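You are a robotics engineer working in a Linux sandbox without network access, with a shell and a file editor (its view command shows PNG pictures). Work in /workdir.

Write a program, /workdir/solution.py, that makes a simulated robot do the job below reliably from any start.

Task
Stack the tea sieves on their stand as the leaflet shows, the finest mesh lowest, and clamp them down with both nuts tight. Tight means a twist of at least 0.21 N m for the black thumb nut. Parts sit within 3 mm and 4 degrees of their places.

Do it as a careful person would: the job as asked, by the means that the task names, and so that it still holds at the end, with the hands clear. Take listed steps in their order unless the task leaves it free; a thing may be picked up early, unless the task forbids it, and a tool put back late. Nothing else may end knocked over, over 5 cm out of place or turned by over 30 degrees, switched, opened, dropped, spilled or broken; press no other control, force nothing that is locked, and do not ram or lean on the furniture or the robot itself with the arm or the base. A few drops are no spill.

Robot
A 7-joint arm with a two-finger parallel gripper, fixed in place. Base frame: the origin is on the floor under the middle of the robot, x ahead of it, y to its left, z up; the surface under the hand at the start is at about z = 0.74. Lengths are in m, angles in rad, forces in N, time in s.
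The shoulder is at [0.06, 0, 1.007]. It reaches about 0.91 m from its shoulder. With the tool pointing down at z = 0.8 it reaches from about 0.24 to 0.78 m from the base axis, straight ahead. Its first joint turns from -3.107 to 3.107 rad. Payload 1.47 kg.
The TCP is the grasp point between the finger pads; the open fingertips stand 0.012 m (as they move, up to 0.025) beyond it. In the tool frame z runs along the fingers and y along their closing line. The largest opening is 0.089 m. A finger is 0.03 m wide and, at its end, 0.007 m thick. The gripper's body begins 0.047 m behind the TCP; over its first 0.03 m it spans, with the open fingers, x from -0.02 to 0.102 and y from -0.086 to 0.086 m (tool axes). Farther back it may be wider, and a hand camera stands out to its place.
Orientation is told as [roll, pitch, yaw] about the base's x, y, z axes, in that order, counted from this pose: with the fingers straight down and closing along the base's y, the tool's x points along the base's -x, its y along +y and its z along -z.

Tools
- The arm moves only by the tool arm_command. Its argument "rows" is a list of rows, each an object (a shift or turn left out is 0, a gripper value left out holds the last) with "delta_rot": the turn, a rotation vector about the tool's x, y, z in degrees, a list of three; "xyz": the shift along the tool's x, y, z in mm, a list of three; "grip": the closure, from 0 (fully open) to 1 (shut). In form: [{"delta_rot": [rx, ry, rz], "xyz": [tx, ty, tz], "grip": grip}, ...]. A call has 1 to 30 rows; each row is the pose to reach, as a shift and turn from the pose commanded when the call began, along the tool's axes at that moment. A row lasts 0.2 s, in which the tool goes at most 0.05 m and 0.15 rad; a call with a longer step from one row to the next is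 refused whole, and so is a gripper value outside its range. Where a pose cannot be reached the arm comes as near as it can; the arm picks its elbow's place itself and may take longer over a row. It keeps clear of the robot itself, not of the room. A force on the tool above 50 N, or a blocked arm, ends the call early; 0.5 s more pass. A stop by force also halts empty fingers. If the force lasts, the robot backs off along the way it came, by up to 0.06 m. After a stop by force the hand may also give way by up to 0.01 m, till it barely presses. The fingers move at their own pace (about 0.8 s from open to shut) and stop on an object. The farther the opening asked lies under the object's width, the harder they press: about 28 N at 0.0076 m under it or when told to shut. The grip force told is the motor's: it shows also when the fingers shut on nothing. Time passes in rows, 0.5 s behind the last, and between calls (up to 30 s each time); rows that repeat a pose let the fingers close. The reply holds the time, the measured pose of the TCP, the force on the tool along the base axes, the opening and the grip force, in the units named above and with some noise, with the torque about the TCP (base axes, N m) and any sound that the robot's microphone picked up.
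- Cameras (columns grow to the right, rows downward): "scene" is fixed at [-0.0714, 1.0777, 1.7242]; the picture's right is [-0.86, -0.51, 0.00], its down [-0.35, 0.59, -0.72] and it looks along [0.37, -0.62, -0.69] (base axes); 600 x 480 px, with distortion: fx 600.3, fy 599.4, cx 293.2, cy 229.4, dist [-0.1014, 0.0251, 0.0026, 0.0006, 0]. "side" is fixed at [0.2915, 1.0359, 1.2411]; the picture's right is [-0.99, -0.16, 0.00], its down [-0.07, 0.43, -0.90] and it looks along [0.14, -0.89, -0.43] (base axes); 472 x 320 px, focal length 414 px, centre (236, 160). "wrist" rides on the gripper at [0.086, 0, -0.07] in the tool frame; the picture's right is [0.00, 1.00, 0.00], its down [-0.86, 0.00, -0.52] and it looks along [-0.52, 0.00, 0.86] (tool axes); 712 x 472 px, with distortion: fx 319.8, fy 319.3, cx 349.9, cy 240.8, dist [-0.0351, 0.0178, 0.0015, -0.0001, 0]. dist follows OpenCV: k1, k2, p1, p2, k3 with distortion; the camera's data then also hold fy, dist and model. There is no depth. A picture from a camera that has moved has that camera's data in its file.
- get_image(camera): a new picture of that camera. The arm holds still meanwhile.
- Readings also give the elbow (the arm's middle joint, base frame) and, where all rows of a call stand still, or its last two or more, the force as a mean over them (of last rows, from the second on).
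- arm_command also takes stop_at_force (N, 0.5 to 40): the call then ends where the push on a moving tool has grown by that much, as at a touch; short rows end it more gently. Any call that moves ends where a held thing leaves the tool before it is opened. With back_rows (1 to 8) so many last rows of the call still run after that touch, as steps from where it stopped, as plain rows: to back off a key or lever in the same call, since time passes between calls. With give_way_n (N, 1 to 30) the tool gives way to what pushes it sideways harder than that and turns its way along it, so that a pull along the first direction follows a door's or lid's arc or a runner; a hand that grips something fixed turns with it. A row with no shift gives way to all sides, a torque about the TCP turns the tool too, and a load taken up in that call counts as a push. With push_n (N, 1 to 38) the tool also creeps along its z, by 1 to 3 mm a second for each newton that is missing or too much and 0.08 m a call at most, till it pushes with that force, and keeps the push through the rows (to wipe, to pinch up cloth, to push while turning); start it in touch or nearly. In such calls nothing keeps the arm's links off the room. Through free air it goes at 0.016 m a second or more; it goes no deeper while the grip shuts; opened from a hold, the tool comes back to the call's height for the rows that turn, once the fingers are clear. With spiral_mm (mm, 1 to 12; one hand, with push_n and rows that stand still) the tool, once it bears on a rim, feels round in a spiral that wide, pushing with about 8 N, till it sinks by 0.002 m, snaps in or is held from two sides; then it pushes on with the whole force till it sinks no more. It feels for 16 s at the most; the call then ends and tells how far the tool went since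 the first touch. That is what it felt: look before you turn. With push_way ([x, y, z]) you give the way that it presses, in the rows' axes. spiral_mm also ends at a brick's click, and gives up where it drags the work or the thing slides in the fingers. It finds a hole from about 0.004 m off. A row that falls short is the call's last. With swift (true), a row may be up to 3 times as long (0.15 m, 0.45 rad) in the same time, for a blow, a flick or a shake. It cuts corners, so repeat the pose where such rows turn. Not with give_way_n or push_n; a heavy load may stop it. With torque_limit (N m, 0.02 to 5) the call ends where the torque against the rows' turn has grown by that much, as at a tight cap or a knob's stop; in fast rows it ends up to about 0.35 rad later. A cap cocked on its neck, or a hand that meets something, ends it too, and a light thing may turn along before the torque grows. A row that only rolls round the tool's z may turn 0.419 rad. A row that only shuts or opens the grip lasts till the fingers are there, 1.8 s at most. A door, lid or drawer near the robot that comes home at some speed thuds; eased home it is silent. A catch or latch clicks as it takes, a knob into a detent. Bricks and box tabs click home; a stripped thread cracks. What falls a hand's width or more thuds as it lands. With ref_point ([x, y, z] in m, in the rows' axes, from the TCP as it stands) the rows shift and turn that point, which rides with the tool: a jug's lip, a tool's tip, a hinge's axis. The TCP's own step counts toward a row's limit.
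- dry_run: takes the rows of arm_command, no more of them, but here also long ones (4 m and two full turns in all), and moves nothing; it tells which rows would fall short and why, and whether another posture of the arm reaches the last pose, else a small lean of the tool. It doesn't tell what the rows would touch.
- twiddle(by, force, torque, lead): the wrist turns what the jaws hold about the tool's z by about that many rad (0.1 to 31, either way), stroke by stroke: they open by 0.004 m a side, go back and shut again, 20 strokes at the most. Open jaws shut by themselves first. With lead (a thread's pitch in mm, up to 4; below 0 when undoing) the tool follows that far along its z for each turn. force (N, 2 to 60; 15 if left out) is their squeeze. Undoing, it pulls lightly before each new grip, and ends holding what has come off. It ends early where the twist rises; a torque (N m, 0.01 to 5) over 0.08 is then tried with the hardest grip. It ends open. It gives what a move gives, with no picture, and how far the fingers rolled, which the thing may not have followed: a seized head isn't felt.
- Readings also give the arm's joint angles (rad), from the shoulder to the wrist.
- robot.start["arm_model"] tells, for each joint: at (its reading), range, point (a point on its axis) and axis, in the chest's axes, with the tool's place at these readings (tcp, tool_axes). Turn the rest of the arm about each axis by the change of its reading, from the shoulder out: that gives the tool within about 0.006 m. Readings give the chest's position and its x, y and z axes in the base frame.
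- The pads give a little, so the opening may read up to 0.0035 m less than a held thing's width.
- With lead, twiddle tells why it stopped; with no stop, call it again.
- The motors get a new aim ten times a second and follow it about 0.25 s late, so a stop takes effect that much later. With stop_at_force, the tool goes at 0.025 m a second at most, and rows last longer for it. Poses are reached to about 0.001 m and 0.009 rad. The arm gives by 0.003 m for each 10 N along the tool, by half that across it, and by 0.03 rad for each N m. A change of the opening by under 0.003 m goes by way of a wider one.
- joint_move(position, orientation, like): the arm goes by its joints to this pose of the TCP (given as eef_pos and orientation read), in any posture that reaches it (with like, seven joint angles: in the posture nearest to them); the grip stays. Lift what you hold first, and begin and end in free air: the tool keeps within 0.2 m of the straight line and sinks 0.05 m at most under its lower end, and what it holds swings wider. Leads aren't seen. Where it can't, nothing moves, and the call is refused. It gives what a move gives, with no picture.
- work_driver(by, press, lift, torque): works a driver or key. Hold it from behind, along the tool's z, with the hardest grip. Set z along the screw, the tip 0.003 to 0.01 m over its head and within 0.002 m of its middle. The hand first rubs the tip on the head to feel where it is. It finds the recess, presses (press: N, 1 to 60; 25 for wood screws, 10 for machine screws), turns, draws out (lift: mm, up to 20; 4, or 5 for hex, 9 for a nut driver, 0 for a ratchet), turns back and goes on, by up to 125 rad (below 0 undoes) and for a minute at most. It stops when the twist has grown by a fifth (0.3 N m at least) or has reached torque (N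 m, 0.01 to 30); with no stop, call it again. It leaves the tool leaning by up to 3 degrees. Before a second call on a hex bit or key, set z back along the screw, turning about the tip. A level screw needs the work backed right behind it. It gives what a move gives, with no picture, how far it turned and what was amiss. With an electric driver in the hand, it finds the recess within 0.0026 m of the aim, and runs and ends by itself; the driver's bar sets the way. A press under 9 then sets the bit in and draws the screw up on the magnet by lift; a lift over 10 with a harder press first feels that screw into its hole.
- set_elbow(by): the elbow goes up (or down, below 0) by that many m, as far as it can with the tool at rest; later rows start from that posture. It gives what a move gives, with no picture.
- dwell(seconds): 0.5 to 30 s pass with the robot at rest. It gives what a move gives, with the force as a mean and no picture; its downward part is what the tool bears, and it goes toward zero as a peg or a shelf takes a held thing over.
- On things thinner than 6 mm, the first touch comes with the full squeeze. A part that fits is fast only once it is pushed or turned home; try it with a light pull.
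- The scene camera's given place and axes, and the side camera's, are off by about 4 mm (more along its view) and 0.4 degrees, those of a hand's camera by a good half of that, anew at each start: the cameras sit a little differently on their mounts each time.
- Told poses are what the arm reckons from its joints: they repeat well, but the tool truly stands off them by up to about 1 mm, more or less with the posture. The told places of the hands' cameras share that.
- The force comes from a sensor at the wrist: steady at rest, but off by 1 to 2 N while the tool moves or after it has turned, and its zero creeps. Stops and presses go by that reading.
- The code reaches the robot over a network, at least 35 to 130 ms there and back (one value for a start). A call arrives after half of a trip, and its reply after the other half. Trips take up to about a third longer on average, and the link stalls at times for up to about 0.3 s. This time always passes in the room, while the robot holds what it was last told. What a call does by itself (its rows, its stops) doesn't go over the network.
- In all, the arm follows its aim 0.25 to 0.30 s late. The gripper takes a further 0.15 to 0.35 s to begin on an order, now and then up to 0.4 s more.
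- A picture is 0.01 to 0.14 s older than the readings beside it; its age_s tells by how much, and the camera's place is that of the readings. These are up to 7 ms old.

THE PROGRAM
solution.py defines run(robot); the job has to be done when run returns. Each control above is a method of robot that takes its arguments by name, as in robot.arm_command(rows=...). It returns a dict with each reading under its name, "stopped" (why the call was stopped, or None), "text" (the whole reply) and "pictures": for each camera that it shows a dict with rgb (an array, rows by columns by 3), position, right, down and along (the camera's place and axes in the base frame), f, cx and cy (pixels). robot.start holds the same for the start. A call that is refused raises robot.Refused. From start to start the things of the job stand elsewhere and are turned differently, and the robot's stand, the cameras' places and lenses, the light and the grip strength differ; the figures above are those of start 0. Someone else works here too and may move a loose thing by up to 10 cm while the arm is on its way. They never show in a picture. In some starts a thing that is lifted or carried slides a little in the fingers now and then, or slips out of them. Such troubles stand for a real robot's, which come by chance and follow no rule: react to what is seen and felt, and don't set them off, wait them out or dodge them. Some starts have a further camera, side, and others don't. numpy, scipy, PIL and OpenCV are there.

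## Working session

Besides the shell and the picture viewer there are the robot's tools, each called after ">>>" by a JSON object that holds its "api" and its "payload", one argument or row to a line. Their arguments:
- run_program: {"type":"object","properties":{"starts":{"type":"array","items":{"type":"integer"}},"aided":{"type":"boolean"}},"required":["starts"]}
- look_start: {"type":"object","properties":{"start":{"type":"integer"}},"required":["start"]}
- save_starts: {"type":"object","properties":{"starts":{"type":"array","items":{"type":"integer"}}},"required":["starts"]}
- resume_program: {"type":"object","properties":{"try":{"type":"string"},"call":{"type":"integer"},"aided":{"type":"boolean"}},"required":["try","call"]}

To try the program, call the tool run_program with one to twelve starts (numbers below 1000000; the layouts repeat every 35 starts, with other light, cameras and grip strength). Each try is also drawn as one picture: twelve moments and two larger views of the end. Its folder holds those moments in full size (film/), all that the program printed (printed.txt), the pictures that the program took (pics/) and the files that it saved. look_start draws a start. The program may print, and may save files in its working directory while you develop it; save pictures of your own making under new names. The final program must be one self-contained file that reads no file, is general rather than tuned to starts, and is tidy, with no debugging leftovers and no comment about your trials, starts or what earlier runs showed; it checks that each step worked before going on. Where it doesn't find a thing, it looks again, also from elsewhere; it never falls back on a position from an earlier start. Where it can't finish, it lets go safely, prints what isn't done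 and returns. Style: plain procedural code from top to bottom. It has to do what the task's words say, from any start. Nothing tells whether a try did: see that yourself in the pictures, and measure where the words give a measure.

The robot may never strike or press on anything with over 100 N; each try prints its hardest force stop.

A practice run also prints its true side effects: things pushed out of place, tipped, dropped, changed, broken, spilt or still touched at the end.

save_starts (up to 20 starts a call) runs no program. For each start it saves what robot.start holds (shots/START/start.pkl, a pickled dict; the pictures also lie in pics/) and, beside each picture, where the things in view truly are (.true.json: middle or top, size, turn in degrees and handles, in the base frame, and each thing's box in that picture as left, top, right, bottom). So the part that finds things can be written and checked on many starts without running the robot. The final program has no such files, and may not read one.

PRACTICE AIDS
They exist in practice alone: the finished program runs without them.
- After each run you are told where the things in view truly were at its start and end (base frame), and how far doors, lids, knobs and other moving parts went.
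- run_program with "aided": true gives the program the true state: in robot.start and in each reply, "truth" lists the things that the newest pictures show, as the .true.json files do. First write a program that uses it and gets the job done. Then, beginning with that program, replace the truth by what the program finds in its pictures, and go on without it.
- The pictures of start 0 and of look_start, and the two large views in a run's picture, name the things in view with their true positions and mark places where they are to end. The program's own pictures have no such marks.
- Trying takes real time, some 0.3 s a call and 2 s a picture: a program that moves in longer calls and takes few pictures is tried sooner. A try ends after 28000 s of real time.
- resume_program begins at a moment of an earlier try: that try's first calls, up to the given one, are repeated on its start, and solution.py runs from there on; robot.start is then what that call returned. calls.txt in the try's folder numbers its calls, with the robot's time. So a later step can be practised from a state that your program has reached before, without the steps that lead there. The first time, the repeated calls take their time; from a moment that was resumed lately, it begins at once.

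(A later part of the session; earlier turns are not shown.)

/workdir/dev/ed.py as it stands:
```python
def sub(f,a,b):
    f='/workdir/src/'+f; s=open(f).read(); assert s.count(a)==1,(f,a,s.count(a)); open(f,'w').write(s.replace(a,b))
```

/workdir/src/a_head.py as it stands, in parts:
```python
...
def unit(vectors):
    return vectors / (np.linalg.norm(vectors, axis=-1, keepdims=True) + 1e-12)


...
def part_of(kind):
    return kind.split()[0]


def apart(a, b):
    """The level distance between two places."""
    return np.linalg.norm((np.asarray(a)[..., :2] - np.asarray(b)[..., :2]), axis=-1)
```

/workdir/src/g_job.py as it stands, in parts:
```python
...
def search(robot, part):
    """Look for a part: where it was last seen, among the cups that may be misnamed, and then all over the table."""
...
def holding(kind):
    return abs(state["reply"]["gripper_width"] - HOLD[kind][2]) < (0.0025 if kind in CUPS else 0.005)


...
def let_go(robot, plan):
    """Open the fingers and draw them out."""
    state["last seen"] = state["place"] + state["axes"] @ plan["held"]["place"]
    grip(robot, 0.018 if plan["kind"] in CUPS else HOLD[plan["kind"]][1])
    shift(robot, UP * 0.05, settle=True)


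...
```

>>> {"api": "run_program", "payload": {
  "starts": [200,201,202,203,204,205,206,207,208,209,210,217]
}}

```text
start 200: the program ran to its end; ended at 606 s after 317 calls; force stops 0; side effects: none; picture: runs/056_start200/film.png
truly, at the start (base frame, m): sieve stand middle [0.404, 0.39, 0.836], turned -36.0 degrees; sieve pan middle [0.712, 0.234, 0.754], turned 117.0 degrees; black test sieve middle [0.204, 0.464, 0.754], turned 20.0 degrees; yellow test sieve middle [0.568, 0.114, 0.754], turned -144.0 degrees; green test sieve middle [0.191, 0.71, 0.754], turned -176.0 degrees; blue test sieve middle [0.603, 0.32, 0.754], turned 130.0 degrees; red test sieve middle [0.312, 0.583, 0.754], turned 142.0 degrees; sieve lid middle [0.032, 0.633, 0.752], turned -158.0 degrees; clamp bar middle [0.309, 0.239, 0.754], turned -52.0 degrees; black thumb nut middle [0.231, 0.34, 0.75], turned -62.0 degrees; black thumb nut middle [0.428, 0.206, 0.75], turned 163.0 degrees
truly, at the end (base frame, m): sieve stand middle [0.404, 0.39, 0.836], turned -36.0 degrees; sieve pan middle [0.404, 0.39, 0.77], turned 148.0 degrees; black test sieve middle [0.404, 0.389, 0.792], turned -11.0 degrees; yellow test sieve middle [0.405, 0.39, 0.814], turned -83.0 degrees; green test sieve middle [0.405, 0.39, 0.836], turned 138.0 degrees; blue test sieve middle [0.404, 0.39, 0.858], turned 160.0 degrees; red test sieve middle [0.403, 0.39, 0.88], turned 112.0 degrees; sieve lid middle [0.403, 0.391, 0.9], turned 157.0 degrees; clamp bar middle [0.404, 0.391, 0.911], turned -36.0 degrees; black thumb nut middle [0.458, 0.351, 0.935], turned 80.0 degrees; black thumb nut middle [0.351, 0.428, 0.935], turned -131.0 degrees
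The sieves are stacked and clamped.

start 201: the program ran to its end; ended at 639 s after 328 calls; force stops 0; side effects: none; picture: runs/056_start201/film.png
truly, at the start (base frame, m): sieve stand middle [0.414, 0.371, 0.836], turned -44.0 degrees; sieve pan middle [0.763, 0.122, 0.754], turned -98.0 degrees; black test sieve middle [0.218, 0.415, 0.754], turned -39.0 degrees; yellow test sieve middle [0.525, 0.163, 0.754], turned -135.0 degrees; green test sieve middle [0.197, 0.681, 0.754], turned -94.0 degrees; blue test sieve middle [0.622, 0.299, 0.754], turned -55.0 degrees; red test sieve middle [0.315, 0.502, 0.754], turned 138.0 degrees; sieve lid middle [0.108, 0.561, 0.752], turned -43.0 degrees; clamp bar middle [0.35, 0.231, 0.754], turned 101.0 degrees; black thumb nut middle [0.601, 0.116, 0.75], turned 160.0 degrees; black thumb nut middle [0.562, -0.02, 0.75], turned 16.0 degrees; sieve leaflet middle [0.425, 0.752, 0.873], turned -51.0 degrees
truly, at the end (base frame, m): sieve stand middle [0.414, 0.371, 0.836], turned -44.0 degrees; sieve pan middle [0.414, 0.371, 0.77], turned -37.0 degrees; black test sieve middle [0.414, 0.37, 0.792], turned -70.0 degrees; yellow test sieve middle [0.414, 0.37, 0.814], turned -106.0 degrees; green test sieve middle [0.414, 0.371, 0.836], turned -139.0 degrees; blue test sieve middle [0.414, 0.371, 0.858], turned -40.0 degrees; red test sieve middle [0.414, 0.372, 0.88], turned 136.0 degrees; sieve lid middle [0.414, 0.372, 0.9], turned -88.0 degrees; clamp bar middle [0.413, 0.372, 0.911], turned 136.0 degrees; black thumb nut middle [0.366, 0.417, 0.935], turned -96.0 degrees; black thumb nut middle [0.462, 0.326, 0.935], turned -159.0 degrees
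The sieves are stacked and clamped.

start 202: the program ran to its end; ended at 620 s after 319 calls; force stops 0; side effects: none; picture: runs/056_start202/film.png
truly, at the start (base frame, m): sieve stand middle [0.38, 0.388, 0.836], turned -53.0 degrees; sieve pan middle [0.708, 0.165, 0.754], turned -149.0 degrees; black test sieve middle [0.156, 0.416, 0.754], turned 44.0 degrees; yellow test sieve middle [0.416, 0.15, 0.754], turned 137.0 degrees; green test sieve middle [0.201, 0.644, 0.754], turned -55.0 degrees; blue test sieve middle [0.599, 0.28, 0.754], turned -119.0 degrees; red test sieve middle [0.298, 0.554, 0.754], turned -128.0 degrees; sieve lid middle [0.051, 0.544, 0.752], turned 40.0 degrees; clamp bar middle [0.266, 0.286, 0.754], turned -63.0 degrees; black thumb nut middle [0.173, 0.273, 0.75], turned -158.0 degrees; black thumb nut middle [0.602, 0.07, 0.75], turned -38.0 degrees
truly, at the end (base frame, m): sieve stand middle [0.38, 0.388, 0.836], turned -53.0 degrees; sieve pan middle [0.38, 0.388, 0.77], turned -104.0 degrees; black test sieve middle [0.38, 0.387, 0.792], turned -2.0 degrees; yellow test sieve middle [0.381, 0.388, 0.814], turned -178.0 degrees; green test sieve middle [0.38, 0.388, 0.836], turned -85.0 degrees; blue test sieve middle [0.38, 0.389, 0.858], turned -89.0 degrees; red test sieve middle [0.381, 0.389, 0.88], turned -143.0 degrees; sieve lid middle [0.38, 0.389, 0.9], turned 10.0 degrees; clamp bar middle [0.381, 0.389, 0.911], turned -53.0 degrees; black thumb nut middle [0.34, 0.441, 0.935], turned -71.0 degrees; black thumb nut middle [0.42, 0.336, 0.935], turned -155.0 degrees
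The sieves are stacked and clamped.

start 203: the program ran to its end; ended at 810 s after 407 calls; force stops 0; side effects: none; picture: runs/056_start203/film.png
truly, at the start (base frame, m): sieve stand middle [0.565, -0.08, 0.836], turned -90.0 degrees; sieve pan middle [0.717, -0.42, 0.754], turned -106.0 degrees; black test sieve middle [0.48, 0.107, 0.754], turned -52.0 degrees; yellow test sieve middle [0.427, -0.502, 0.754], turned -160.0 degrees; green test sieve middle [0.585, 0.337, 0.754], turned 9.0 degrees; blue test sieve middle [0.688, -0.268, 0.754], turned 80.0 degrees; red test sieve middle [0.631, 0.135, 0.754], turned 84.0 degrees; sieve lid middle [0.403, 0.308, 0.752], turned -166.0 degrees; clamp bar middle [0.447, -0.103, 0.754], turned -81.0 degrees; black thumb nut middle [0.508, -0.307, 0.75], turned 161.0 degrees; black thumb nut middle [0.582, -0.261, 0.75], turned -71.0 degrees
truly, at the end (base frame, m): sieve stand middle [0.565, -0.08, 0.836], turned -90.0 degrees; sieve pan middle [0.565, -0.08, 0.77], turned -72.0 degrees; black test sieve middle [0.565, -0.08, 0.792], turned -83.0 degrees; yellow test sieve middle [0.565, -0.08, 0.814], turned -83.0 degrees; green test sieve middle [0.565, -0.08, 0.836], turned -54.0 degrees; blue test sieve middle [0.566, -0.08, 0.858], turned 50.0 degrees; red test sieve middle [0.566, -0.079, 0.88], turned 54.0 degrees; sieve lid middle [0.565, -0.079, 0.9], turned 149.0 degrees; clamp bar middle [0.565, -0.08, 0.911], turned -90.0 degrees; black thumb nut middle [0.565, -0.014, 0.935], turned 171.0 degrees; black thumb nut middle [0.565, -0.146, 0.935], turned 139.0 degrees
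The bar isn't in its place yet; trying again.
The nut isn't on its rod yet; trying again.
The nut isn't on its rod yet; trying again.
The nut isn't on its rod yet; trying again.
The sieves are stacked and clamped.

start 204: the program ran to its end; ended at 633 s after 319 calls; force stops 0; side effects: none; picture: runs/056_start204/film.png
truly, at the start (base frame, m): sieve stand middle [0.439, 0.405, 0.836], turned -48.0 degrees; sieve pan middle [0.754, 0.23, 0.754], turned 33.0 degrees; black test sieve middle [0.194, 0.453, 0.754], turned -136.0 degrees; yellow test sieve middle [0.491, 0.169, 0.754], turned 47.0 degrees; green test sieve middle [0.145, 0.691, 0.754], turned 47.0 degrees; blue test sieve middle [0.616, 0.293, 0.754], turned 49.0 degrees; red test sieve middle [0.337, 0.565, 0.754], turned 109.0 degrees; sieve lid middle [0.082, 0.549, 0.752], turned -131.0 degrees; clamp bar middle [0.345, 0.288, 0.754], turned -23.0 degrees; black thumb nut middle [0.569, -0.002, 0.75], turned 152.0 degrees; black thumb nut middle [0.645, 0.149, 0.75], turned -99.0 degrees
truly, at the end (base frame, m): sieve stand middle [0.439, 0.405, 0.836], turned -48.0 degrees; sieve pan middle [0.439, 0.406, 0.77], turned 63.0 degrees; black test sieve middle [0.44, 0.405, 0.792], turned -165.0 degrees; yellow test sieve middle [0.439, 0.406, 0.814], turned 79.0 degrees; green test sieve middle [0.44, 0.406, 0.836], turned 2.0 degrees; blue test sieve middle [0.439, 0.405, 0.858], turned 64.0 degrees; red test sieve middle [0.438, 0.406, 0.88], turned 94.0 degrees; sieve lid middle [0.439, 0.406, 0.9], turned -161.0 degrees; clamp bar middle [0.438, 0.406, 0.911], turned -48.0 degrees; black thumb nut middle [0.394, 0.454, 0.935], turned -86.0 degrees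; black thumb nut middle [0.483, 0.356, 0.935], turned 69.0 degrees; sieve leaflet middle [0.448, 0.739, 0.873], turned -46.0 degrees
The sieves are stacked and clamped.

start 205: the program ran to its end; ended at 584 s after 316 calls; force stops 0; side effects: none; picture: runs/056_start205/film.png
truly, at the start (base frame, m): sieve stand middle [0.45, -0.309, 0.836], turned -34.0 degrees; sieve pan middle [0.094, -0.536, 0.754], turned 145.0 degrees; black test sieve middle [0.476, -0.062, 0.754], turned -102.0 degrees; yellow test sieve middle [0.416, -0.519, 0.754], turned -131.0 degrees; green test sieve middle [0.741, -0.052, 0.754], turned 132.0 degrees; blue test sieve middle [0.241, -0.604, 0.754], turned 4.0 degrees; red test sieve middle [0.616, -0.208, 0.754], turned 115.0 degrees; sieve lid middle [0.633, 0.054, 0.752], turned -100.0 degrees; clamp bar middle [0.3, -0.258, 0.754], turned -129.0 degrees; black thumb nut middle [0.285, -0.379, 0.75], turned 26.0 degrees; black thumb nut middle [0.156, -0.347, 0.75], turned 18.0 degrees
truly, at the end (base frame, m): sieve stand middle [0.45, -0.309, 0.836], turned -34.0 degrees; sieve pan middle [0.45, -0.309, 0.77], turned 130.0 degrees; black test sieve middle [0.45, -0.309, 0.792], turned -104.0 degrees; yellow test sieve middle [0.451, -0.309, 0.814], turned -102.0 degrees; green test sieve middle [0.451, -0.309, 0.836], turned 101.0 degrees; blue test sieve middle [0.45, -0.309, 0.858], turned 48.0 degrees; red test sieve middle [0.45, -0.308, 0.88], turned 100.0 degrees; sieve lid middle [0.45, -0.309, 0.9], turned -131.0 degrees; clamp bar middle [0.449, -0.309, 0.911], turned 146.0 degrees; black thumb nut middle [0.505, -0.346, 0.935], turned 156.0 degrees; black thumb nut middle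 [0.396, -0.272, 0.935], turned 135.0 degrees; sieve leaflet middle [0.813, -0.307, 0.873], turned -131.0 degrees; travel set leaflet middle [0.556, -0.704, 0.873], turned 45.0 degrees
The sieves are stacked and clamped.

start 206: the program ran to its end; ended at 632 s after 324 calls; force stops 0; side effects: none; picture: runs/056_start206/film.png
truly, at the start (base frame, m): sieve stand middle [0.45, 0.307, 0.836], turned -45.0 degrees; sieve pan middle [0.759, 0.132, 0.754], turned -177.0 degrees; black test sieve middle [0.245, 0.266, 0.754], turned -113.0 degrees; yellow test sieve middle [0.514, -0.027, 0.754], turned 33.0 degrees; green test sieve middle [0.174, 0.549, 0.754], turned 156.0 degrees; blue test sieve middle [0.674, 0.293, 0.754], turned 123.0 degrees; red test sieve middle [0.308, 0.462, 0.754], turned 141.0 degrees; sieve lid middle [0.102, 0.419, 0.752], turned 136.0 degrees; clamp bar middle [0.396, 0.129, 0.754], turned 92.0 degrees; black thumb nut middle [0.537, 0.097, 0.75], turned 141.0 degrees; black thumb nut middle [0.668, 0.011, 0.75], turned -152.0 degrees; sieve leaflet middle [0.416, 0.63, 0.873], turned -38.0 degrees
truly, at the end (base frame, m): sieve stand middle [0.45, 0.307, 0.836], turned -45.0 degrees; sieve pan middle [0.45, 0.306, 0.77], turned -145.0 degrees; black test sieve middle [0.45, 0.306, 0.792], turned -143.0 degrees; yellow test sieve middle [0.45, 0.306, 0.814], turned 93.0 degrees; green test sieve middle [0.45, 0.307, 0.836], turned 109.0 degrees; blue test sieve middle [0.45, 0.307, 0.858], turned 139.0 degrees; red test sieve middle [0.45, 0.308, 0.88], turned 111.0 degrees; sieve lid middle [0.449, 0.307, 0.9], turned 75.0 degrees; clamp bar middle [0.45, 0.307, 0.911], turned 135.0 degrees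; black thumb nut middle [0.497, 0.26, 0.935], turned -48.0 degrees; black thumb nut middle [0.404, 0.354, 0.935], turned -60.0 degrees; sieve leaflet middle [0.416, 0.63, 0.873], turned -38.0 degrees
The sieves are stacked and clamped.

start 207: the program ran to its end; ended at 655 s after 324 calls; force stops 0; side effects: none; picture: runs/056_start207/film.png
truly, at the start (base frame, m): sieve stand middle [0.364, 0.416, 0.836], turned -19.0 degrees; sieve pan middle [0.341, 0.173, 0.754], turned 160.0 degrees; black test sieve middle [0.113, 0.432, 0.754], turned -47.0 degrees; yellow test sieve middle [0.61, 0.129, 0.754], turned -48.0 degrees; green test sieve middle [0.088, 0.668, 0.754], turned 49.0 degrees; blue test sieve middle [0.541, 0.284, 0.754], turned -89.0 degrees; red test sieve middle [0.242, 0.545, 0.754], turned 137.0 degrees; sieve lid middle [0.011, 0.538, 0.752], turned -89.0 degrees; clamp bar middle [0.224, 0.304, 0.754], turned -52.0 degrees; black thumb nut middle [0.55, 0.017, 0.75], turned -89.0 degrees; black thumb nut middle [0.442, 0.026, 0.75], turned 67.0 degrees
truly, at the end (base frame, m): sieve stand middle [0.364, 0.416, 0.836], turned -19.0 degrees; sieve pan middle [0.364, 0.415, 0.77], turned -172.0 degrees; black test sieve middle [0.364, 0.415, 0.792], turned -77.0 degrees; yellow test sieve middle [0.364, 0.414, 0.814], turned 10.0 degrees; green test sieve middle [0.364, 0.415, 0.836], turned 19.0 degrees; blue test sieve middle [0.364, 0.415, 0.858], turned -60.0 degrees; red test sieve middle [0.363, 0.416, 0.88], turned -92.0 degrees; sieve lid middle [0.362, 0.416, 0.9], turned -133.0 degrees; clamp bar middle [0.363, 0.416, 0.911], turned -19.0 degrees; black thumb nut middle [0.302, 0.437,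 0.935], turned 53.0 degrees; black thumb nut middle [0.426, 0.394, 0.935], turned -90.0 degrees; travel set leaflet middle [0.74, 0.521, 0.873], turned 135.0 degrees
The sieves are stacked and clamped.

start 208: the program ran to its end; ended at 641 s after 316 calls; force stops 0; side effects: none; picture: runs/056_start208/film.png
truly, at the start (base frame, m): sieve stand middle [0.314, 0.414, 0.836], turned -45.0 degrees; sieve pan middle [0.6, 0.319, 0.754], turned 149.0 degrees; black test sieve middle [0.123, 0.411, 0.754], turned 41.0 degrees; yellow test sieve middle [0.548, 0.013, 0.754], turned 71.0 degrees; green test sieve middle [0.089, 0.701, 0.754], turned -76.0 degrees; blue test sieve middle [0.424, 0.236, 0.754], turned -59.0 degrees; red test sieve middle [0.277, 0.597, 0.754], turned 131.0 degrees; sieve lid middle [-0.026, 0.572, 0.752], turned -156.0 degrees; clamp bar middle [0.214, 0.282, 0.754], turned 86.0 degrees; black thumb nut middle [0.479, 0.381, 0.75], turned 98.0 degrees; black thumb nut middle [0.54, 0.188, 0.75], turned 137.0 degrees
truly, at the end (base frame, m): sieve stand middle [0.315, 0.414, 0.836], turned -45.0 degrees; sieve pan middle [0.314, 0.413, 0.77], turned -165.0 degrees; black test sieve middle [0.314, 0.414, 0.792], turned 10.0 degrees; yellow test sieve middle [0.314, 0.414, 0.814], turned 146.0 degrees; green test sieve middle [0.313, 0.413, 0.836], turned -121.0 degrees; blue test sieve middle [0.314, 0.414, 0.858], turned -14.0 degrees; red test sieve middle [0.314, 0.415, 0.88], turned 146.0 degrees; sieve lid middle [0.314, 0.415, 0.9], turned 174.0 degrees; clamp bar middle [0.314, 0.414, 0.911], turned 134.0 degrees; black thumb nut middle [0.268, 0.461, 0.935], turned 8.0 degrees; black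 thumb nut middle [0.361, 0.367, 0.935], turned -45.0 degrees
The sieves are stacked and clamped.

start 209: the program ran to its end; ended at 677 s after 360 calls; force stops 0; side effects: none; picture: runs/056_start209/film.png
truly, at the start (base frame, m): sieve stand middle [0.35, 0.385, 0.836], turned -44.0 degrees; sieve pan middle [0.6, 0.14, 0.754], turned 59.0 degrees; black test sieve middle [0.455, 0.242, 0.754], turned -125.0 degrees; yellow test sieve middle [0.404, 0.108, 0.754], turned 46.0 degrees; green test sieve middle [0.125, 0.617, 0.754], turned -118.0 degrees; blue test sieve middle [0.571, 0.415, 0.754], turned -61.0 degrees; red test sieve middle [0.271, 0.539, 0.754], turned -140.0 degrees; sieve lid middle [0.072, 0.455, 0.752], turned 33.0 degrees; clamp bar middle [0.177, 0.34, 0.754], turned 79.0 degrees; black thumb nut middle [0.269, 0.217, 0.75], turned -7.0 degrees; black thumb nut middle [0.556, 0.278, 0.75], turned -87.0 degrees; travel set leaflet middle [0.775, 0.485, 0.873], turned 135.0 degrees
truly, at the end (base frame, m): sieve stand middle [0.35, 0.385, 0.836], turned -44.0 degrees; sieve pan middle [0.35, 0.385, 0.77], turned 104.0 degrees; black test sieve middle [0.351, 0.385, 0.792], turned -94.0 degrees; yellow test sieve middle [0.35, 0.385, 0.814], turned 92.0 degrees; green test sieve middle [0.351, 0.385, 0.836], turned -159.0 degrees; blue test sieve middle [0.35, 0.386, 0.858], turned -46.0 degrees; red test sieve middle [0.351, 0.386, 0.88], turned -141.0 degrees; sieve lid middle [0.35, 0.385, 0.9], turned -12.0 degrees; clamp bar middle [0.35, 0.385, 0.911], turned 136.0 degrees; black thumb nut middle [0.302, 0.431, 0.935], turned 140.0 degrees; black thumb nut middle [0.398, 0.339, 0.935],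 turned 140.0 degrees
The sieves are stacked and clamped.

start 210: the program ran to its end; ended at 713 s after 361 calls; force stops 0; side effects: none; picture: runs/056_start210/film.png
truly, at the start (base frame, m): sieve stand middle [0.487, 0.111, 0.836], turned -91.0 degrees; sieve pan middle [0.567, -0.23, 0.754], turned 120.0 degrees; black test sieve middle [0.343, 0.286, 0.754], turned 168.0 degrees; yellow test sieve middle [0.324, -0.092, 0.754], turned -99.0 degrees; green test sieve middle [0.494, 0.476, 0.754], turned 14.0 degrees; blue test sieve middle [0.525, -0.07, 0.754], turned -68.0 degrees; red test sieve middle [0.483, 0.316, 0.754], turned 82.0 degrees; sieve lid middle [0.318, 0.425, 0.752], turned -83.0 degrees; clamp bar middle [0.342, 0.099, 0.754], turned 101.0 degrees; black thumb nut middle [0.353, -0.273, 0.75], turned 149.0 degrees; black thumb nut middle [0.438, -0.227, 0.75], turned -12.0 degrees
truly, at the end (base frame, m): sieve stand middle [0.487, 0.111, 0.836], turned -91.0 degrees; sieve pan middle [0.486, 0.111, 0.77], turned 179.0 degrees; black test sieve middle [0.486, 0.111, 0.792], turned 124.0 degrees; yellow test sieve middle [0.486, 0.111, 0.814], turned -39.0 degrees; green test sieve middle [0.486, 0.111, 0.836], turned -30.0 degrees; blue test sieve middle [0.487, 0.111, 0.858], turned -52.0 degrees; red test sieve middle [0.486, 0.112, 0.88], turned 52.0 degrees; sieve lid middle [0.486, 0.112, 0.9], turned -129.0 degrees; clamp bar middle [0.486, 0.112, 0.911], turned 89.0 degrees; black thumb nut middle [0.488, 0.177, 0.935], turned -37.0 degrees; black thumb nut middle [0.485, 0.045, 0.935], turned -131.0 degrees
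The bar isn't in its place yet; trying again.
The sieves are stacked and clamped.

start 217: the program ran to its end; ended at 685 s after 377 calls; force stops 0; side effects: none; picture: runs/056_start217/film.png
truly, at the start (base frame, m): sieve stand middle [0.543, 0.023, 0.836], turned 172.0 degrees; sieve pan middle [0.578, -0.275, 0.754], turned -70.0 degrees; black test sieve middle [0.38, 0.178, 0.754], turned -79.0 degrees; yellow test sieve middle [0.398, -0.22, 0.754], turned -120.0 degrees; green test sieve middle [0.611, 0.344, 0.754], turned 14.0 degrees; blue test sieve middle [0.685, -0.131, 0.754], turned 99.0 degrees; red test sieve middle [0.587, 0.185, 0.754], turned 79.0 degrees; sieve lid middle [0.377, 0.355, 0.752], turned -103.0 degrees; clamp bar middle [0.321, -0.04, 0.754], turned -82.0 degrees; black thumb nut middle [0.576, -0.416, 0.75], turned 22.0 degrees; black thumb nut middle [0.402, 0.001, 0.75], turned -7.0 degrees
truly, at the end (base frame, m): sieve stand middle [0.543, 0.023, 0.836], turned 172.0 degrees; sieve pan middle [0.543, 0.023, 0.77], turned -26.0 degrees; black test sieve middle [0.544, 0.023, 0.792], turned -63.0 degrees; yellow test sieve middle [0.544, 0.023, 0.814], turned -107.0 degrees; green test sieve middle [0.544, 0.022, 0.836], turned -17.0 degrees; blue test sieve middle [0.544, 0.023, 0.858], turned 128.0 degrees; red test sieve middle [0.543, 0.023, 0.88], turned 125.0 degrees; sieve lid middle [0.543, 0.023, 0.9], turned -131.0 degrees; clamp bar middle [0.542, 0.023, 0.911], turned -8.0 degrees; black thumb nut middle [0.477, 0.032, 0.935], turned 115.0 degrees; black thumb nut middle [0.608, 0.014, 0.935], turned -129.0 degrees; sieve leaflet middle [0.822, 0.253, 0.873], turned -92.0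 degrees; travel set leaflet middle [0.891, -0.205, 0.873], turned 90.0 degrees
The yellow isn't in its place yet; trying again.
The green isn't in its place yet; trying again.
The sieves are stacked and clamped.
```

```bash
cd /workdir; ls runs/056_start203 runs/056_start203/film; ls runs/056_start203/pics | head -5;  ls runs/056_start203/pics | wc -l; head -20 runs/056_start203/calls.txt | cut -c1-250; tail -30 runs/056_start203/calls.txt | cut -c1-250; cat runs/056_start203/printed.txt
```

```text
runs/056_start203:
calls.txt
film
film.png
pics
printed.txt
solution.py

runs/056_start203/film:
00_0s.png
01_38s.png
02_73s.png
03_98s.png
04_124s.png
05_180s.png
06_233s.png
07_341s.png
08_423s.png
09_524s.png
10_740s.png
11_810s.png
000_scene.json
000_scene.png
000_side.json
000_side.png
000_wrist.json
170
1 1.0 s arm_command
2 1.8 s arm_command
3 1.8 s get_image
4 3.5 s arm_command
5 5.3 s joint_move
6 5.4 s get_image
7 6.7 s joint_move
8 6.7 s get_image
9 7.9 s joint_move
10 8.0 s get_image
11 9.3 s joint_move
12 9.3 s get_image
13 10.7 s joint_move
14 10.8 s get_image
15 12.0 s joint_move
16 12.1 s get_image
17 30.6 s joint_move
18 31.8 s arm_command
19 31.9 s get_image
20 38.1 s arm_command
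378 739.9 s arm_command
379 752.7 s twiddle
380 755.0 s arm_command
381 757.4 s arm_command
382 776.5 s twiddle
383 782.7 s arm_command
384 784.3 s arm_command
385 786.2 s arm_command
386 787.0 s arm_command
387 787.7 s arm_command
388 788.5 s arm_command
389 789.3 s arm_command
390 790.1 s arm_command
391 790.9 s arm_command
392 791.6 s arm_command
393 792.8 s arm_command
394 794.2 s arm_command
395 796.6 s arm_command
396 798.9 s arm_command
397 800.3 s arm_command
398 801.2 s arm_command
399 802.0 s arm_command
400 802.8 s arm_command
401 803.5 s arm_command
402 804.3 s arm_command
403 805.1 s arm_command
404 805.9 s arm_command
405 807.3 s arm_command
406 808.7 s arm_command
407 809.9 s arm_command
The bar isn't in its place yet; trying again.
The nut isn't on its rod yet; trying again.
The nut isn't on its rod yet; trying again.
The nut isn't on its rod yet; trying again.
The sieves are stacked and clamped.
```

View /workdir/runs/056_start203/film.png

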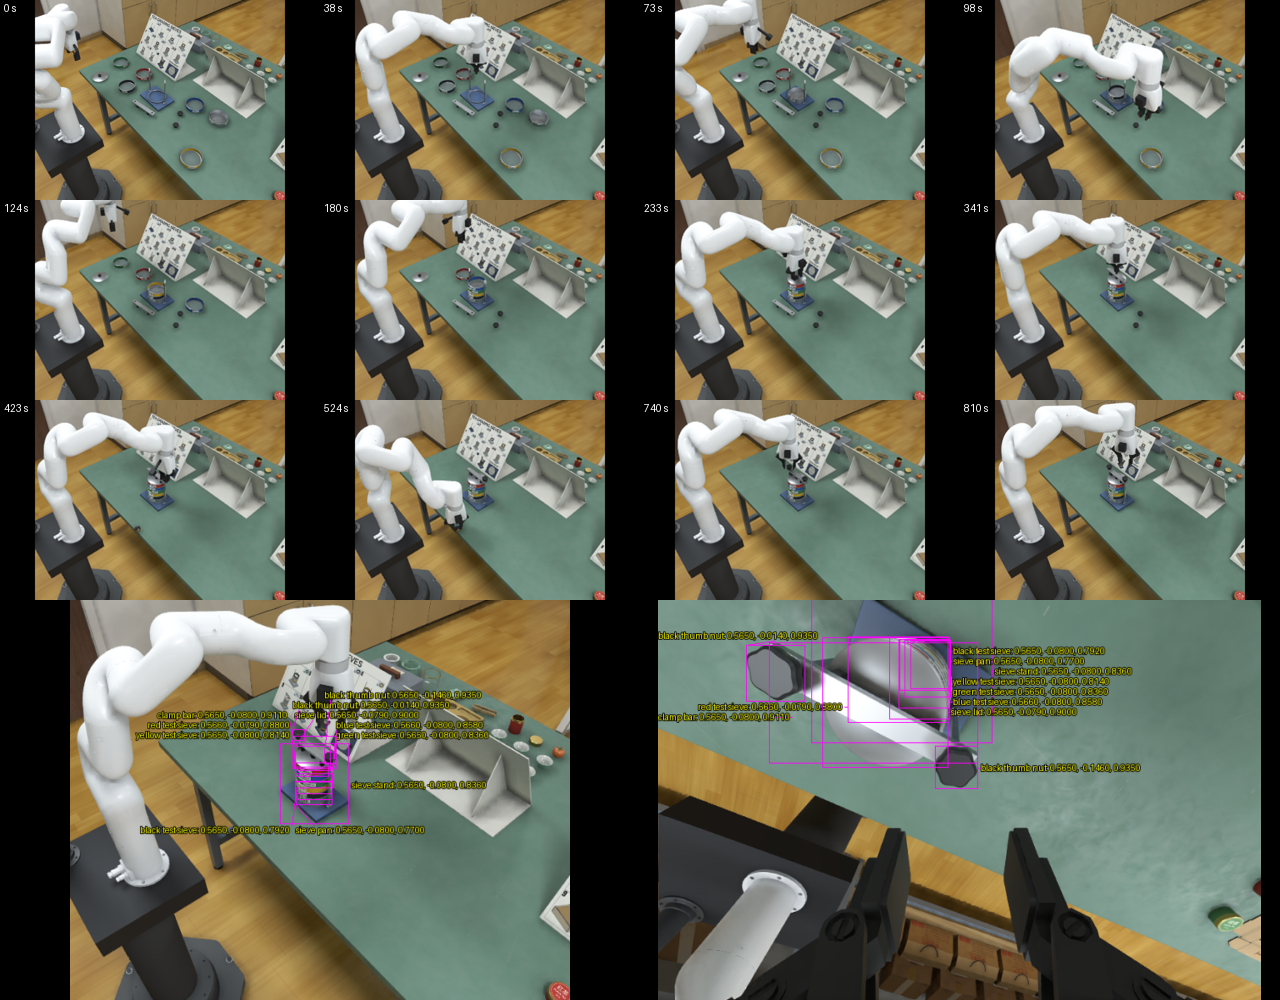

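```bash
cd /workdir; awk '$2>225 && $2<560' runs/056_start203/calls.txt | awk '{printf "%s:%s:%s  ", $1,$2,substr($4,1,5)} END{print ""}'; ls runs/056_start203/pics | grep png | tr '\n' ' '; cat runs/056_start203/pics/$(ls runs/056_start203/pics | grep json | tail -1)
```

```text
144:225.4:arm_c  145:227.4:arm_c  146:228.4:arm_c  147:229.4:arm_c  148:230.3:arm_c  149:231.3:arm_c  150:232.3:arm_c  151:233.5:arm_c  152:234.7:arm_c  153:234.7:get_i  154:235.8:arm_c  155:240.9:joint  156:242.1:arm_c  157:242.2:get_i  158:248.4:arm_c  159:248.4:get_i  160:250.2:arm_c  161:253.7:joint  162:255.5:arm_c  163:255.5:get_i  164:256.4:arm_c  165:258.4:arm_c  166:259.8:arm_c  167:265.5:arm_c  168:265.6:get_i  169:269.2:arm_c  170:270.4:arm_c  171:271.6:arm_c  172:273.4:arm_c  173:274.8:arm_c  174:279.4:joint  175:279.5:get_i  176:282.6:joint  177:282.6:get_i  178:283.9:joint  179:284.0:get_i  180:285.4:joint  181:285.4:get_i  182:287.6:joint  183:287.7:get_i  184:289.7:joint  185:289.7:get_i  186:290.8:joint  187:290.9:get_i  188:301.8:joint  189:303.5:arm_c  190:303.6:get_i  191:304.6:arm_c  192:306.6:arm_c  193:308.0:arm_c  194:313.0:arm_c  195:313.0:get_i  196:316.2:arm_c  197:316.3:get_i  198:317.3:arm_c  199:320.9:arm_c  200:321.9:arm_c  201:322.9:arm_c  202:324.2:arm_c  203:325.6:arm_c  204:325.6:get_i  205:327.5:arm_c  206:333.4:joint  207:334.6:arm_c  208:334.6:get_i  209:340.9:arm_c  210:340.9:get_i  211:342.7:arm_c  212:343.9:joint  213:345.9:arm_c  214:346.0:get_i  215:347.6:arm_c  216:350.4:arm_c  217:351.8:arm_c  218:355.9:arm_c  219:357.3:arm_c  220:358.5:arm_c  221:360.7:arm_c  222:362.5:joint  223:364.4:arm_c  224:364.5:get_i  225:365.5:arm_c  226:367.5:arm_c  227:369.2:arm_c  228:375.6:arm_c  229:375.6:get_i  230:378.1:arm_c  231:378.1:get_i  232:379.3:arm_c  233:380.6:arm_c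  234:381.6:arm_c  235:383.0:arm_c  236:383.1:get_i  237:386.1:arm_c  238:388.5:arm_c  239:389.7:arm_c  240:392.9:arm_c  241:393.6:arm_c  242:395.4:arm_c  243:399.5:arm_c  244:401.7:arm_c  245:404.9:arm_c  246:405.6:arm_c  247:407.4:arm_c  248:411.3:arm_c  249:413.3:arm_c  250:416.5:arm_c  251:417.2:arm_c  252:419.1:arm_c  253:423.1:arm_c  254:425.1:arm_c  255:428.3:arm_c  256:429.0:arm_c  257:430.4:arm_c  258:434.8:arm_c  259:436.8:arm_c  260:439.9:arm_c  261:440.7:arm_c  262:442.6:arm_c  263:446.6:arm_c  264:448.8:arm_c  265:449.9:arm_c  266:450.9:arm_c  267:452.8:joint  268:455.3:arm_c  269:455.4:get_i  270:461.6:arm_c  271:461.6:get_i  272:462.7:arm_c  273:464.3:joint  274:464.3:get_i  275:465.6:joint  276:465.6:get_i  277:466.9:joint  278:466.9:get_i  279:469.9:joint  280:470.0:get_i  281:471.2:joint  282:471.3:get_i  283:472.4:joint  284:472.4:get_i  285:490.1:joint  286:490.1:get_i  287:491.4:joint  288:491.5:get_i  289:492.8:joint  290:492.9:get_i  291:494.2:joint  292:494.2:get_i  293:497.6:joint  294:497.6:get_i  295:499.1:joint  296:499.2:get_i  297:516.5:joint  298:518.7:arm_c  299:518.7:get_i  300:519.9:arm_c  301:521.9:arm_c  302:523.8:arm_c  303:530.4:arm_c  304:534.0:arm_c  305:535.6:arm_c  306:536.8:arm_c  307:539.2:arm_c  308:540.8:arm_c  309:545.1:joint  310:545.2:get_i  311:551.5:joint  312:554.2:arm_c  313:554.3:get_i  314:555.5:arm_c  315:557.5:arm_c  316:559.4:arm_c  
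000_scene.png 000_side.png 000_wrist.png 003_wrist.png 007_wrist.png 009_wrist.png 011_wrist.png 013_wrist.png 016_wrist.png 018_wrist.png 022_wrist.png 025_wrist.png 030_wrist.png 038_wrist.png 040_wrist.png 048_wrist.png 053_wrist.png 059_wrist.png 062_wrist.png 069_wrist.png 074_wrist.png 081_wrist.png 083_wrist.png 090_wrist.png 095_wrist.png 103_wrist.png 105_wrist.png 112_wrist.png 116_wrist.png 122_wrist.png 124_wrist.png 134_wrist.png 139_wrist.png 145_wrist.png 147_wrist.png 157_wrist.png 161_wrist.png 168_wrist.png 170_wrist.png 181_wrist.png 185_wrist.png 188_wrist.png 192_wrist.png 198_wrist.png 205_wrist.png 208_wrist.png 210_wrist.png 212_wrist.png 214_wrist.png 216_wrist.png 218_wrist.png 222_wrist.png 227_wrist.png 229_wrist.png 237_wrist.png 241_wrist.png 244_wrist.png 248_wrist.png 259_wrist.png 264_wrist.png 266_wrist.png 272_wrist.png 308_wrist.png 310_wrist.png 313_wrist.png 315_wrist.png 317_wrist.png 319_wrist.png 322_wrist.png 324_wrist.png 326_wrist.png 328_wrist.png 330_wrist.png 332_wrist.png 335_wrist.png 337_wrist.png 340_wrist.png 352_wrist.png 356_wrist.png 361_wrist.png 369_wrist.png 373_wrist.png 378_wrist.png 380_wrist.png 385_wrist.png {"position": [0.5643, 0.0737, 1.0323], "right": [1.0, 0.0062, -0.0008], "down": [0.0057, -0.8548, 0.5189], "along": [0.0026, -0.5189, -0.8549], "f": 319.8, "cx": 349.9, "cy": 240.8, "fy": 319.3, "dist": [-0.0351, 0.0178, 0.0015, -0.0001, 0], "model": "radial", "age_s": 0.037}
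```

```bash
cd /workdir; cat > dev/pics.py <<'EOF'
import sys,glob,cv2,numpy as np
d=sys.argv[1]; lo,hi=float(sys.argv[2]),float(sys.argv[3])
fs=sorted(glob.glob(f'/workdir/runs/{d}/pics/*_wrist.png'))[1:]
C=[l.split() for l in open(f'/workdir/runs/{d}/calls.txt') if 'get_image' in l]
ims=[]
for f,c in zip(fs,C):
    if lo<=float(c[1])<=hi:
        im=cv2.resize(cv2.imread(f),None,fx=0.56,fy=0.56,interpolation=cv2.INTER_AREA); cv2.putText(im,f'#{c[0]} {c[1]}s',(4,18),0,0.6,(0,255,255),2); ims.append(im)
while len(ims)%4: ims.append(ims[0]*0)
cv2.imwrite('/workdir/view/a.png',np.vstack([np.hstack(ims[i:i+4]) for i in range(0,len(ims),4)]))
EOF
python dev/pics.py 056_start203 250 385
```

```text
(no output)
```

View /workdir/view/a.png

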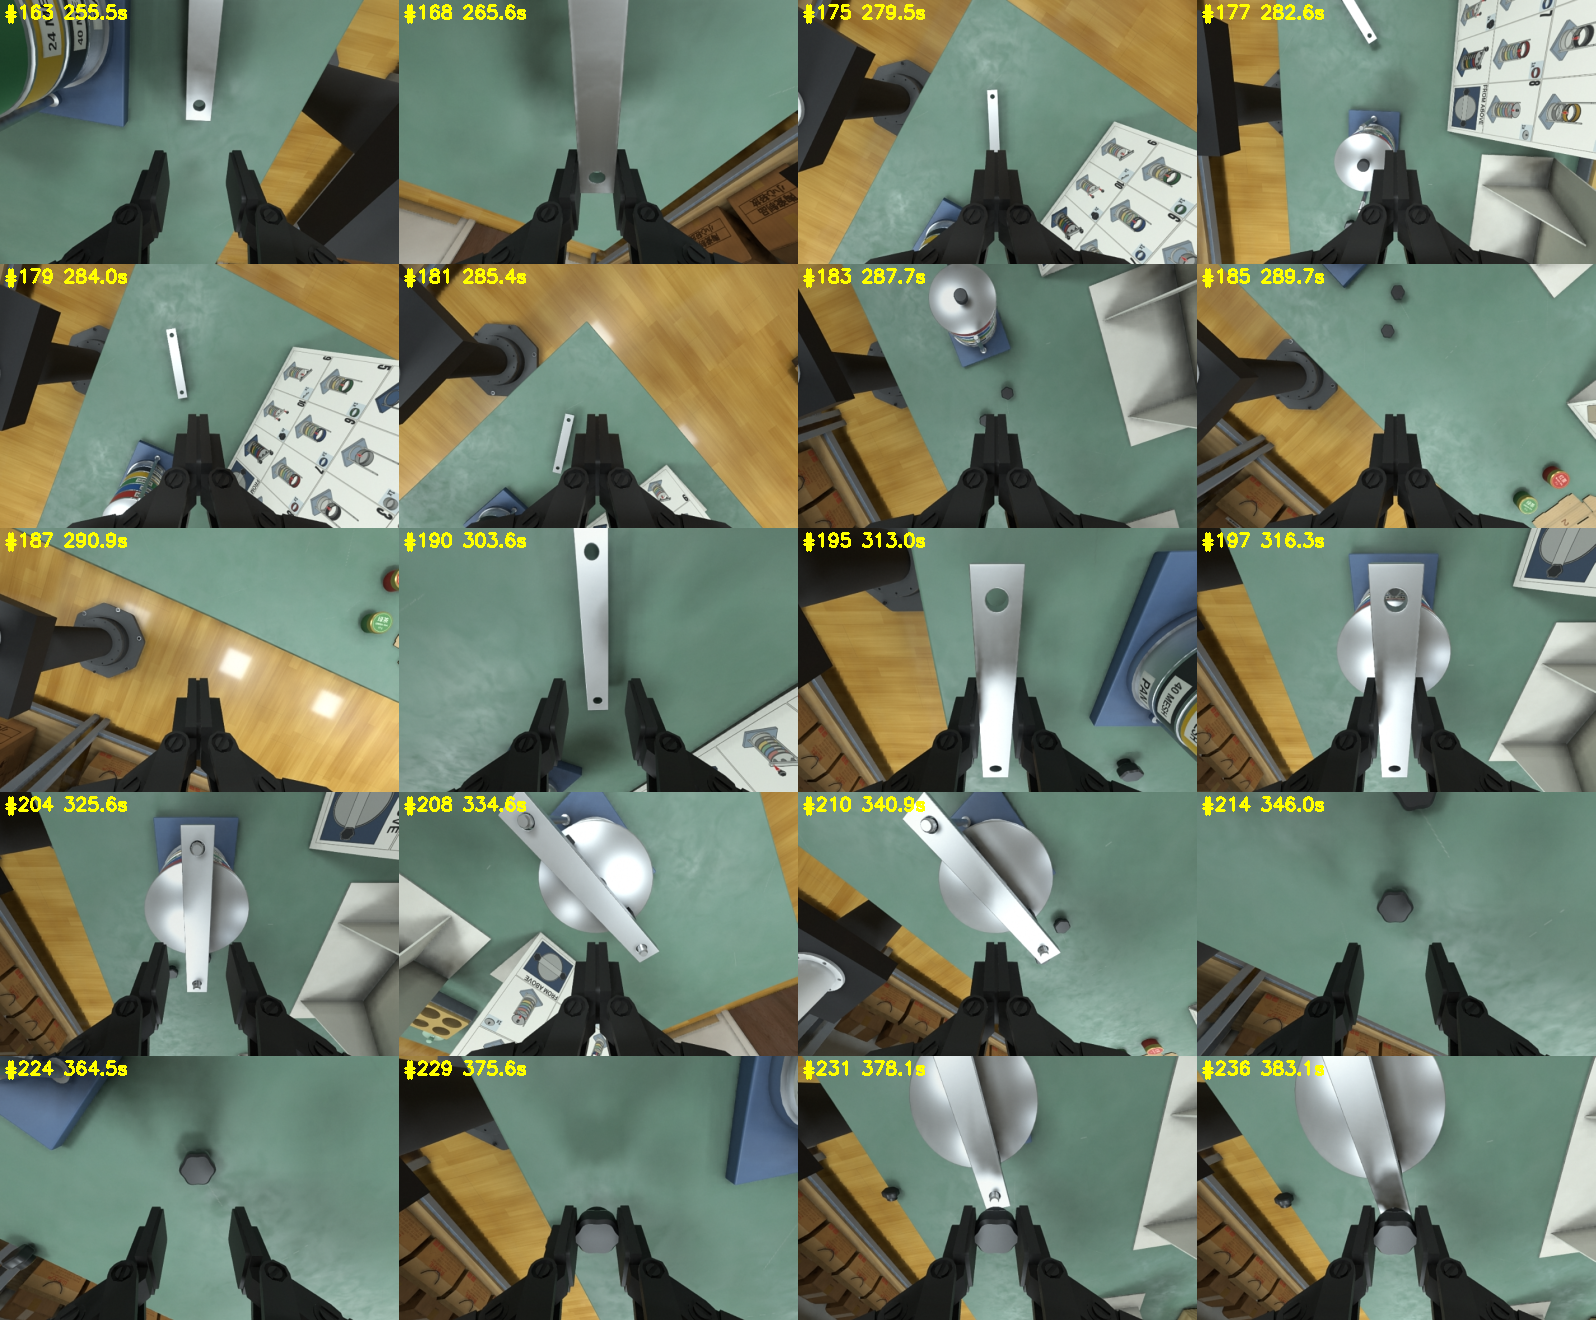

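```bash
cd /workdir/dev; cat > t62.py <<'EOF'
from h import *
import re
P=lambda l:np.array([float(x) for x in re.search(r'pos=\[([^\]]*)\]',l)[1].split()])
n=0; nc={}
for d in sorted(glob.glob('../runs/0[1-5]*_start*')):
    if not os.path.exists(d+'/printed.txt'): continue
    L=open(d+'/printed.txt').read().split('\n')
    if not any('> calibrate' in l for l in L): continue
    n+=1
    for i,l in enumerate(L):
        if '> carry' not in l: continue
        kind=re.search(r'<plan (.*?) pinch',l)
        if not kind: continue
        kind=kind[1]; nc[part_of(kind)]=nc.get(part_of(kind),0)+1
        j=next((k for k in range(i,len(L)) if '< carry' in L[k]),None)
        if j is None: continue
        seg=[x for x in L[i:j] if 'pos=' in x]
        lost=[x for x in seg if 'left the tool' in x or 'w=0.000' in x]
        if not lost: continue
        g=np.array([float(x) for x in re.search(r'grasp=\[([^\]]*)\]',l)[1].split()]); e=np.array([float(x) for x in re.search(r'end=\[([^\]]*)\]',l)[1].split()])
        p=P(lost[0]); nx=[x for x in L[j:] if 'TRUE [[' in x and ('< search' in x or '< recognise' in x)][:3]
        best=None
        for x in nx:
            for m in re.finditer(r'\[\[([-0-9., ]+)\] yaw=([-0-9.]+) tilt=([0-9]+)',x.split('STAND')[0]):
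                c=np.array([float(v) for v in m[1].split(',')])
                if c[2]<0.8 and (best is None or apart(c,p)<apart(best[0],p)): best=(c,m[3])
            if best and part_of(kind)!='nut': break
        if best and part_of(kind) in ('nut','bar'):
            u=unit((e-g)[:2]); r=(best[0]-p)[:2]
            print(d[8:],kind,'z %.3f'%p[2],'from grasp %.0f'%(1000*apart(p,g)),'to end %.0f'%(1000*apart(p,e)),'rest along %.0f across %.0f'%(1000*r@u,1000*(r[1]*u[0]-r[0]*u[1])),'tilt',best[1])
print(n,nc)
EOF
python t62.py
```

```text
028_start0 nut upside down z 0.809 from grasp 172 to end 1 rest along -50 across 15 tilt 0
028_start0 nut z 0.811 from grasp 168 to end 302 rest along -68 across -23 tilt 90
029_start19 bar z 0.818 from grasp 43 to end 138 rest along -43 across 1 tilt 90
032_start28 nut z 0.811 from grasp 112 to end 251 rest along -83 across 152 tilt 180
032_start29 nut on its side z 0.811 from grasp 423 to end 0 rest along -3 across 6 tilt 0
032_start29 nut z 0.979 from grasp 398 to end 175 rest along 88 across 18 tilt 180
040_start42 bar z 0.820 from grasp 115 to end 110 rest along -67 across -15 tilt 90
055_start45 bar z 0.820 from grasp 29 to end 1 rest along -22 across 7 tilt 0
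055_start45 nut z 0.812 from grasp 84 to end 148 rest along -52 across -9 tilt 69
055_start47 nut z 0.812 from grasp 97 to end 0 rest along -45 across -47 tilt 180
055_start50 nut z 0.811 from grasp 338 to end 30 rest along -54 across 12 tilt 0
56 {'bar': 49, 'nut': 87, 'pan': 37, 'black': 36, 'yellow': 39, 'green': 44, 'blue': 43, 'red': 38, 'lid': 36}
```

```bash
cd /workdir/dev; cp -r ../src src_056; python - <<'EOF'
from ed import sub
sub('g_job.py','''    """Open the fingers and draw them out."""
''','''    """Open the fingers and draw them out."""
    if not holding(plan["kind"]):
        print(f"The {part_of(plan['kind'])} has slipped out of the fingers.")
''')
EOF
cd ..; cat src/*.py > solution.py; python -c "import ast;ast.parse(open('solution.py').read())"
```

```text
(no output)
```

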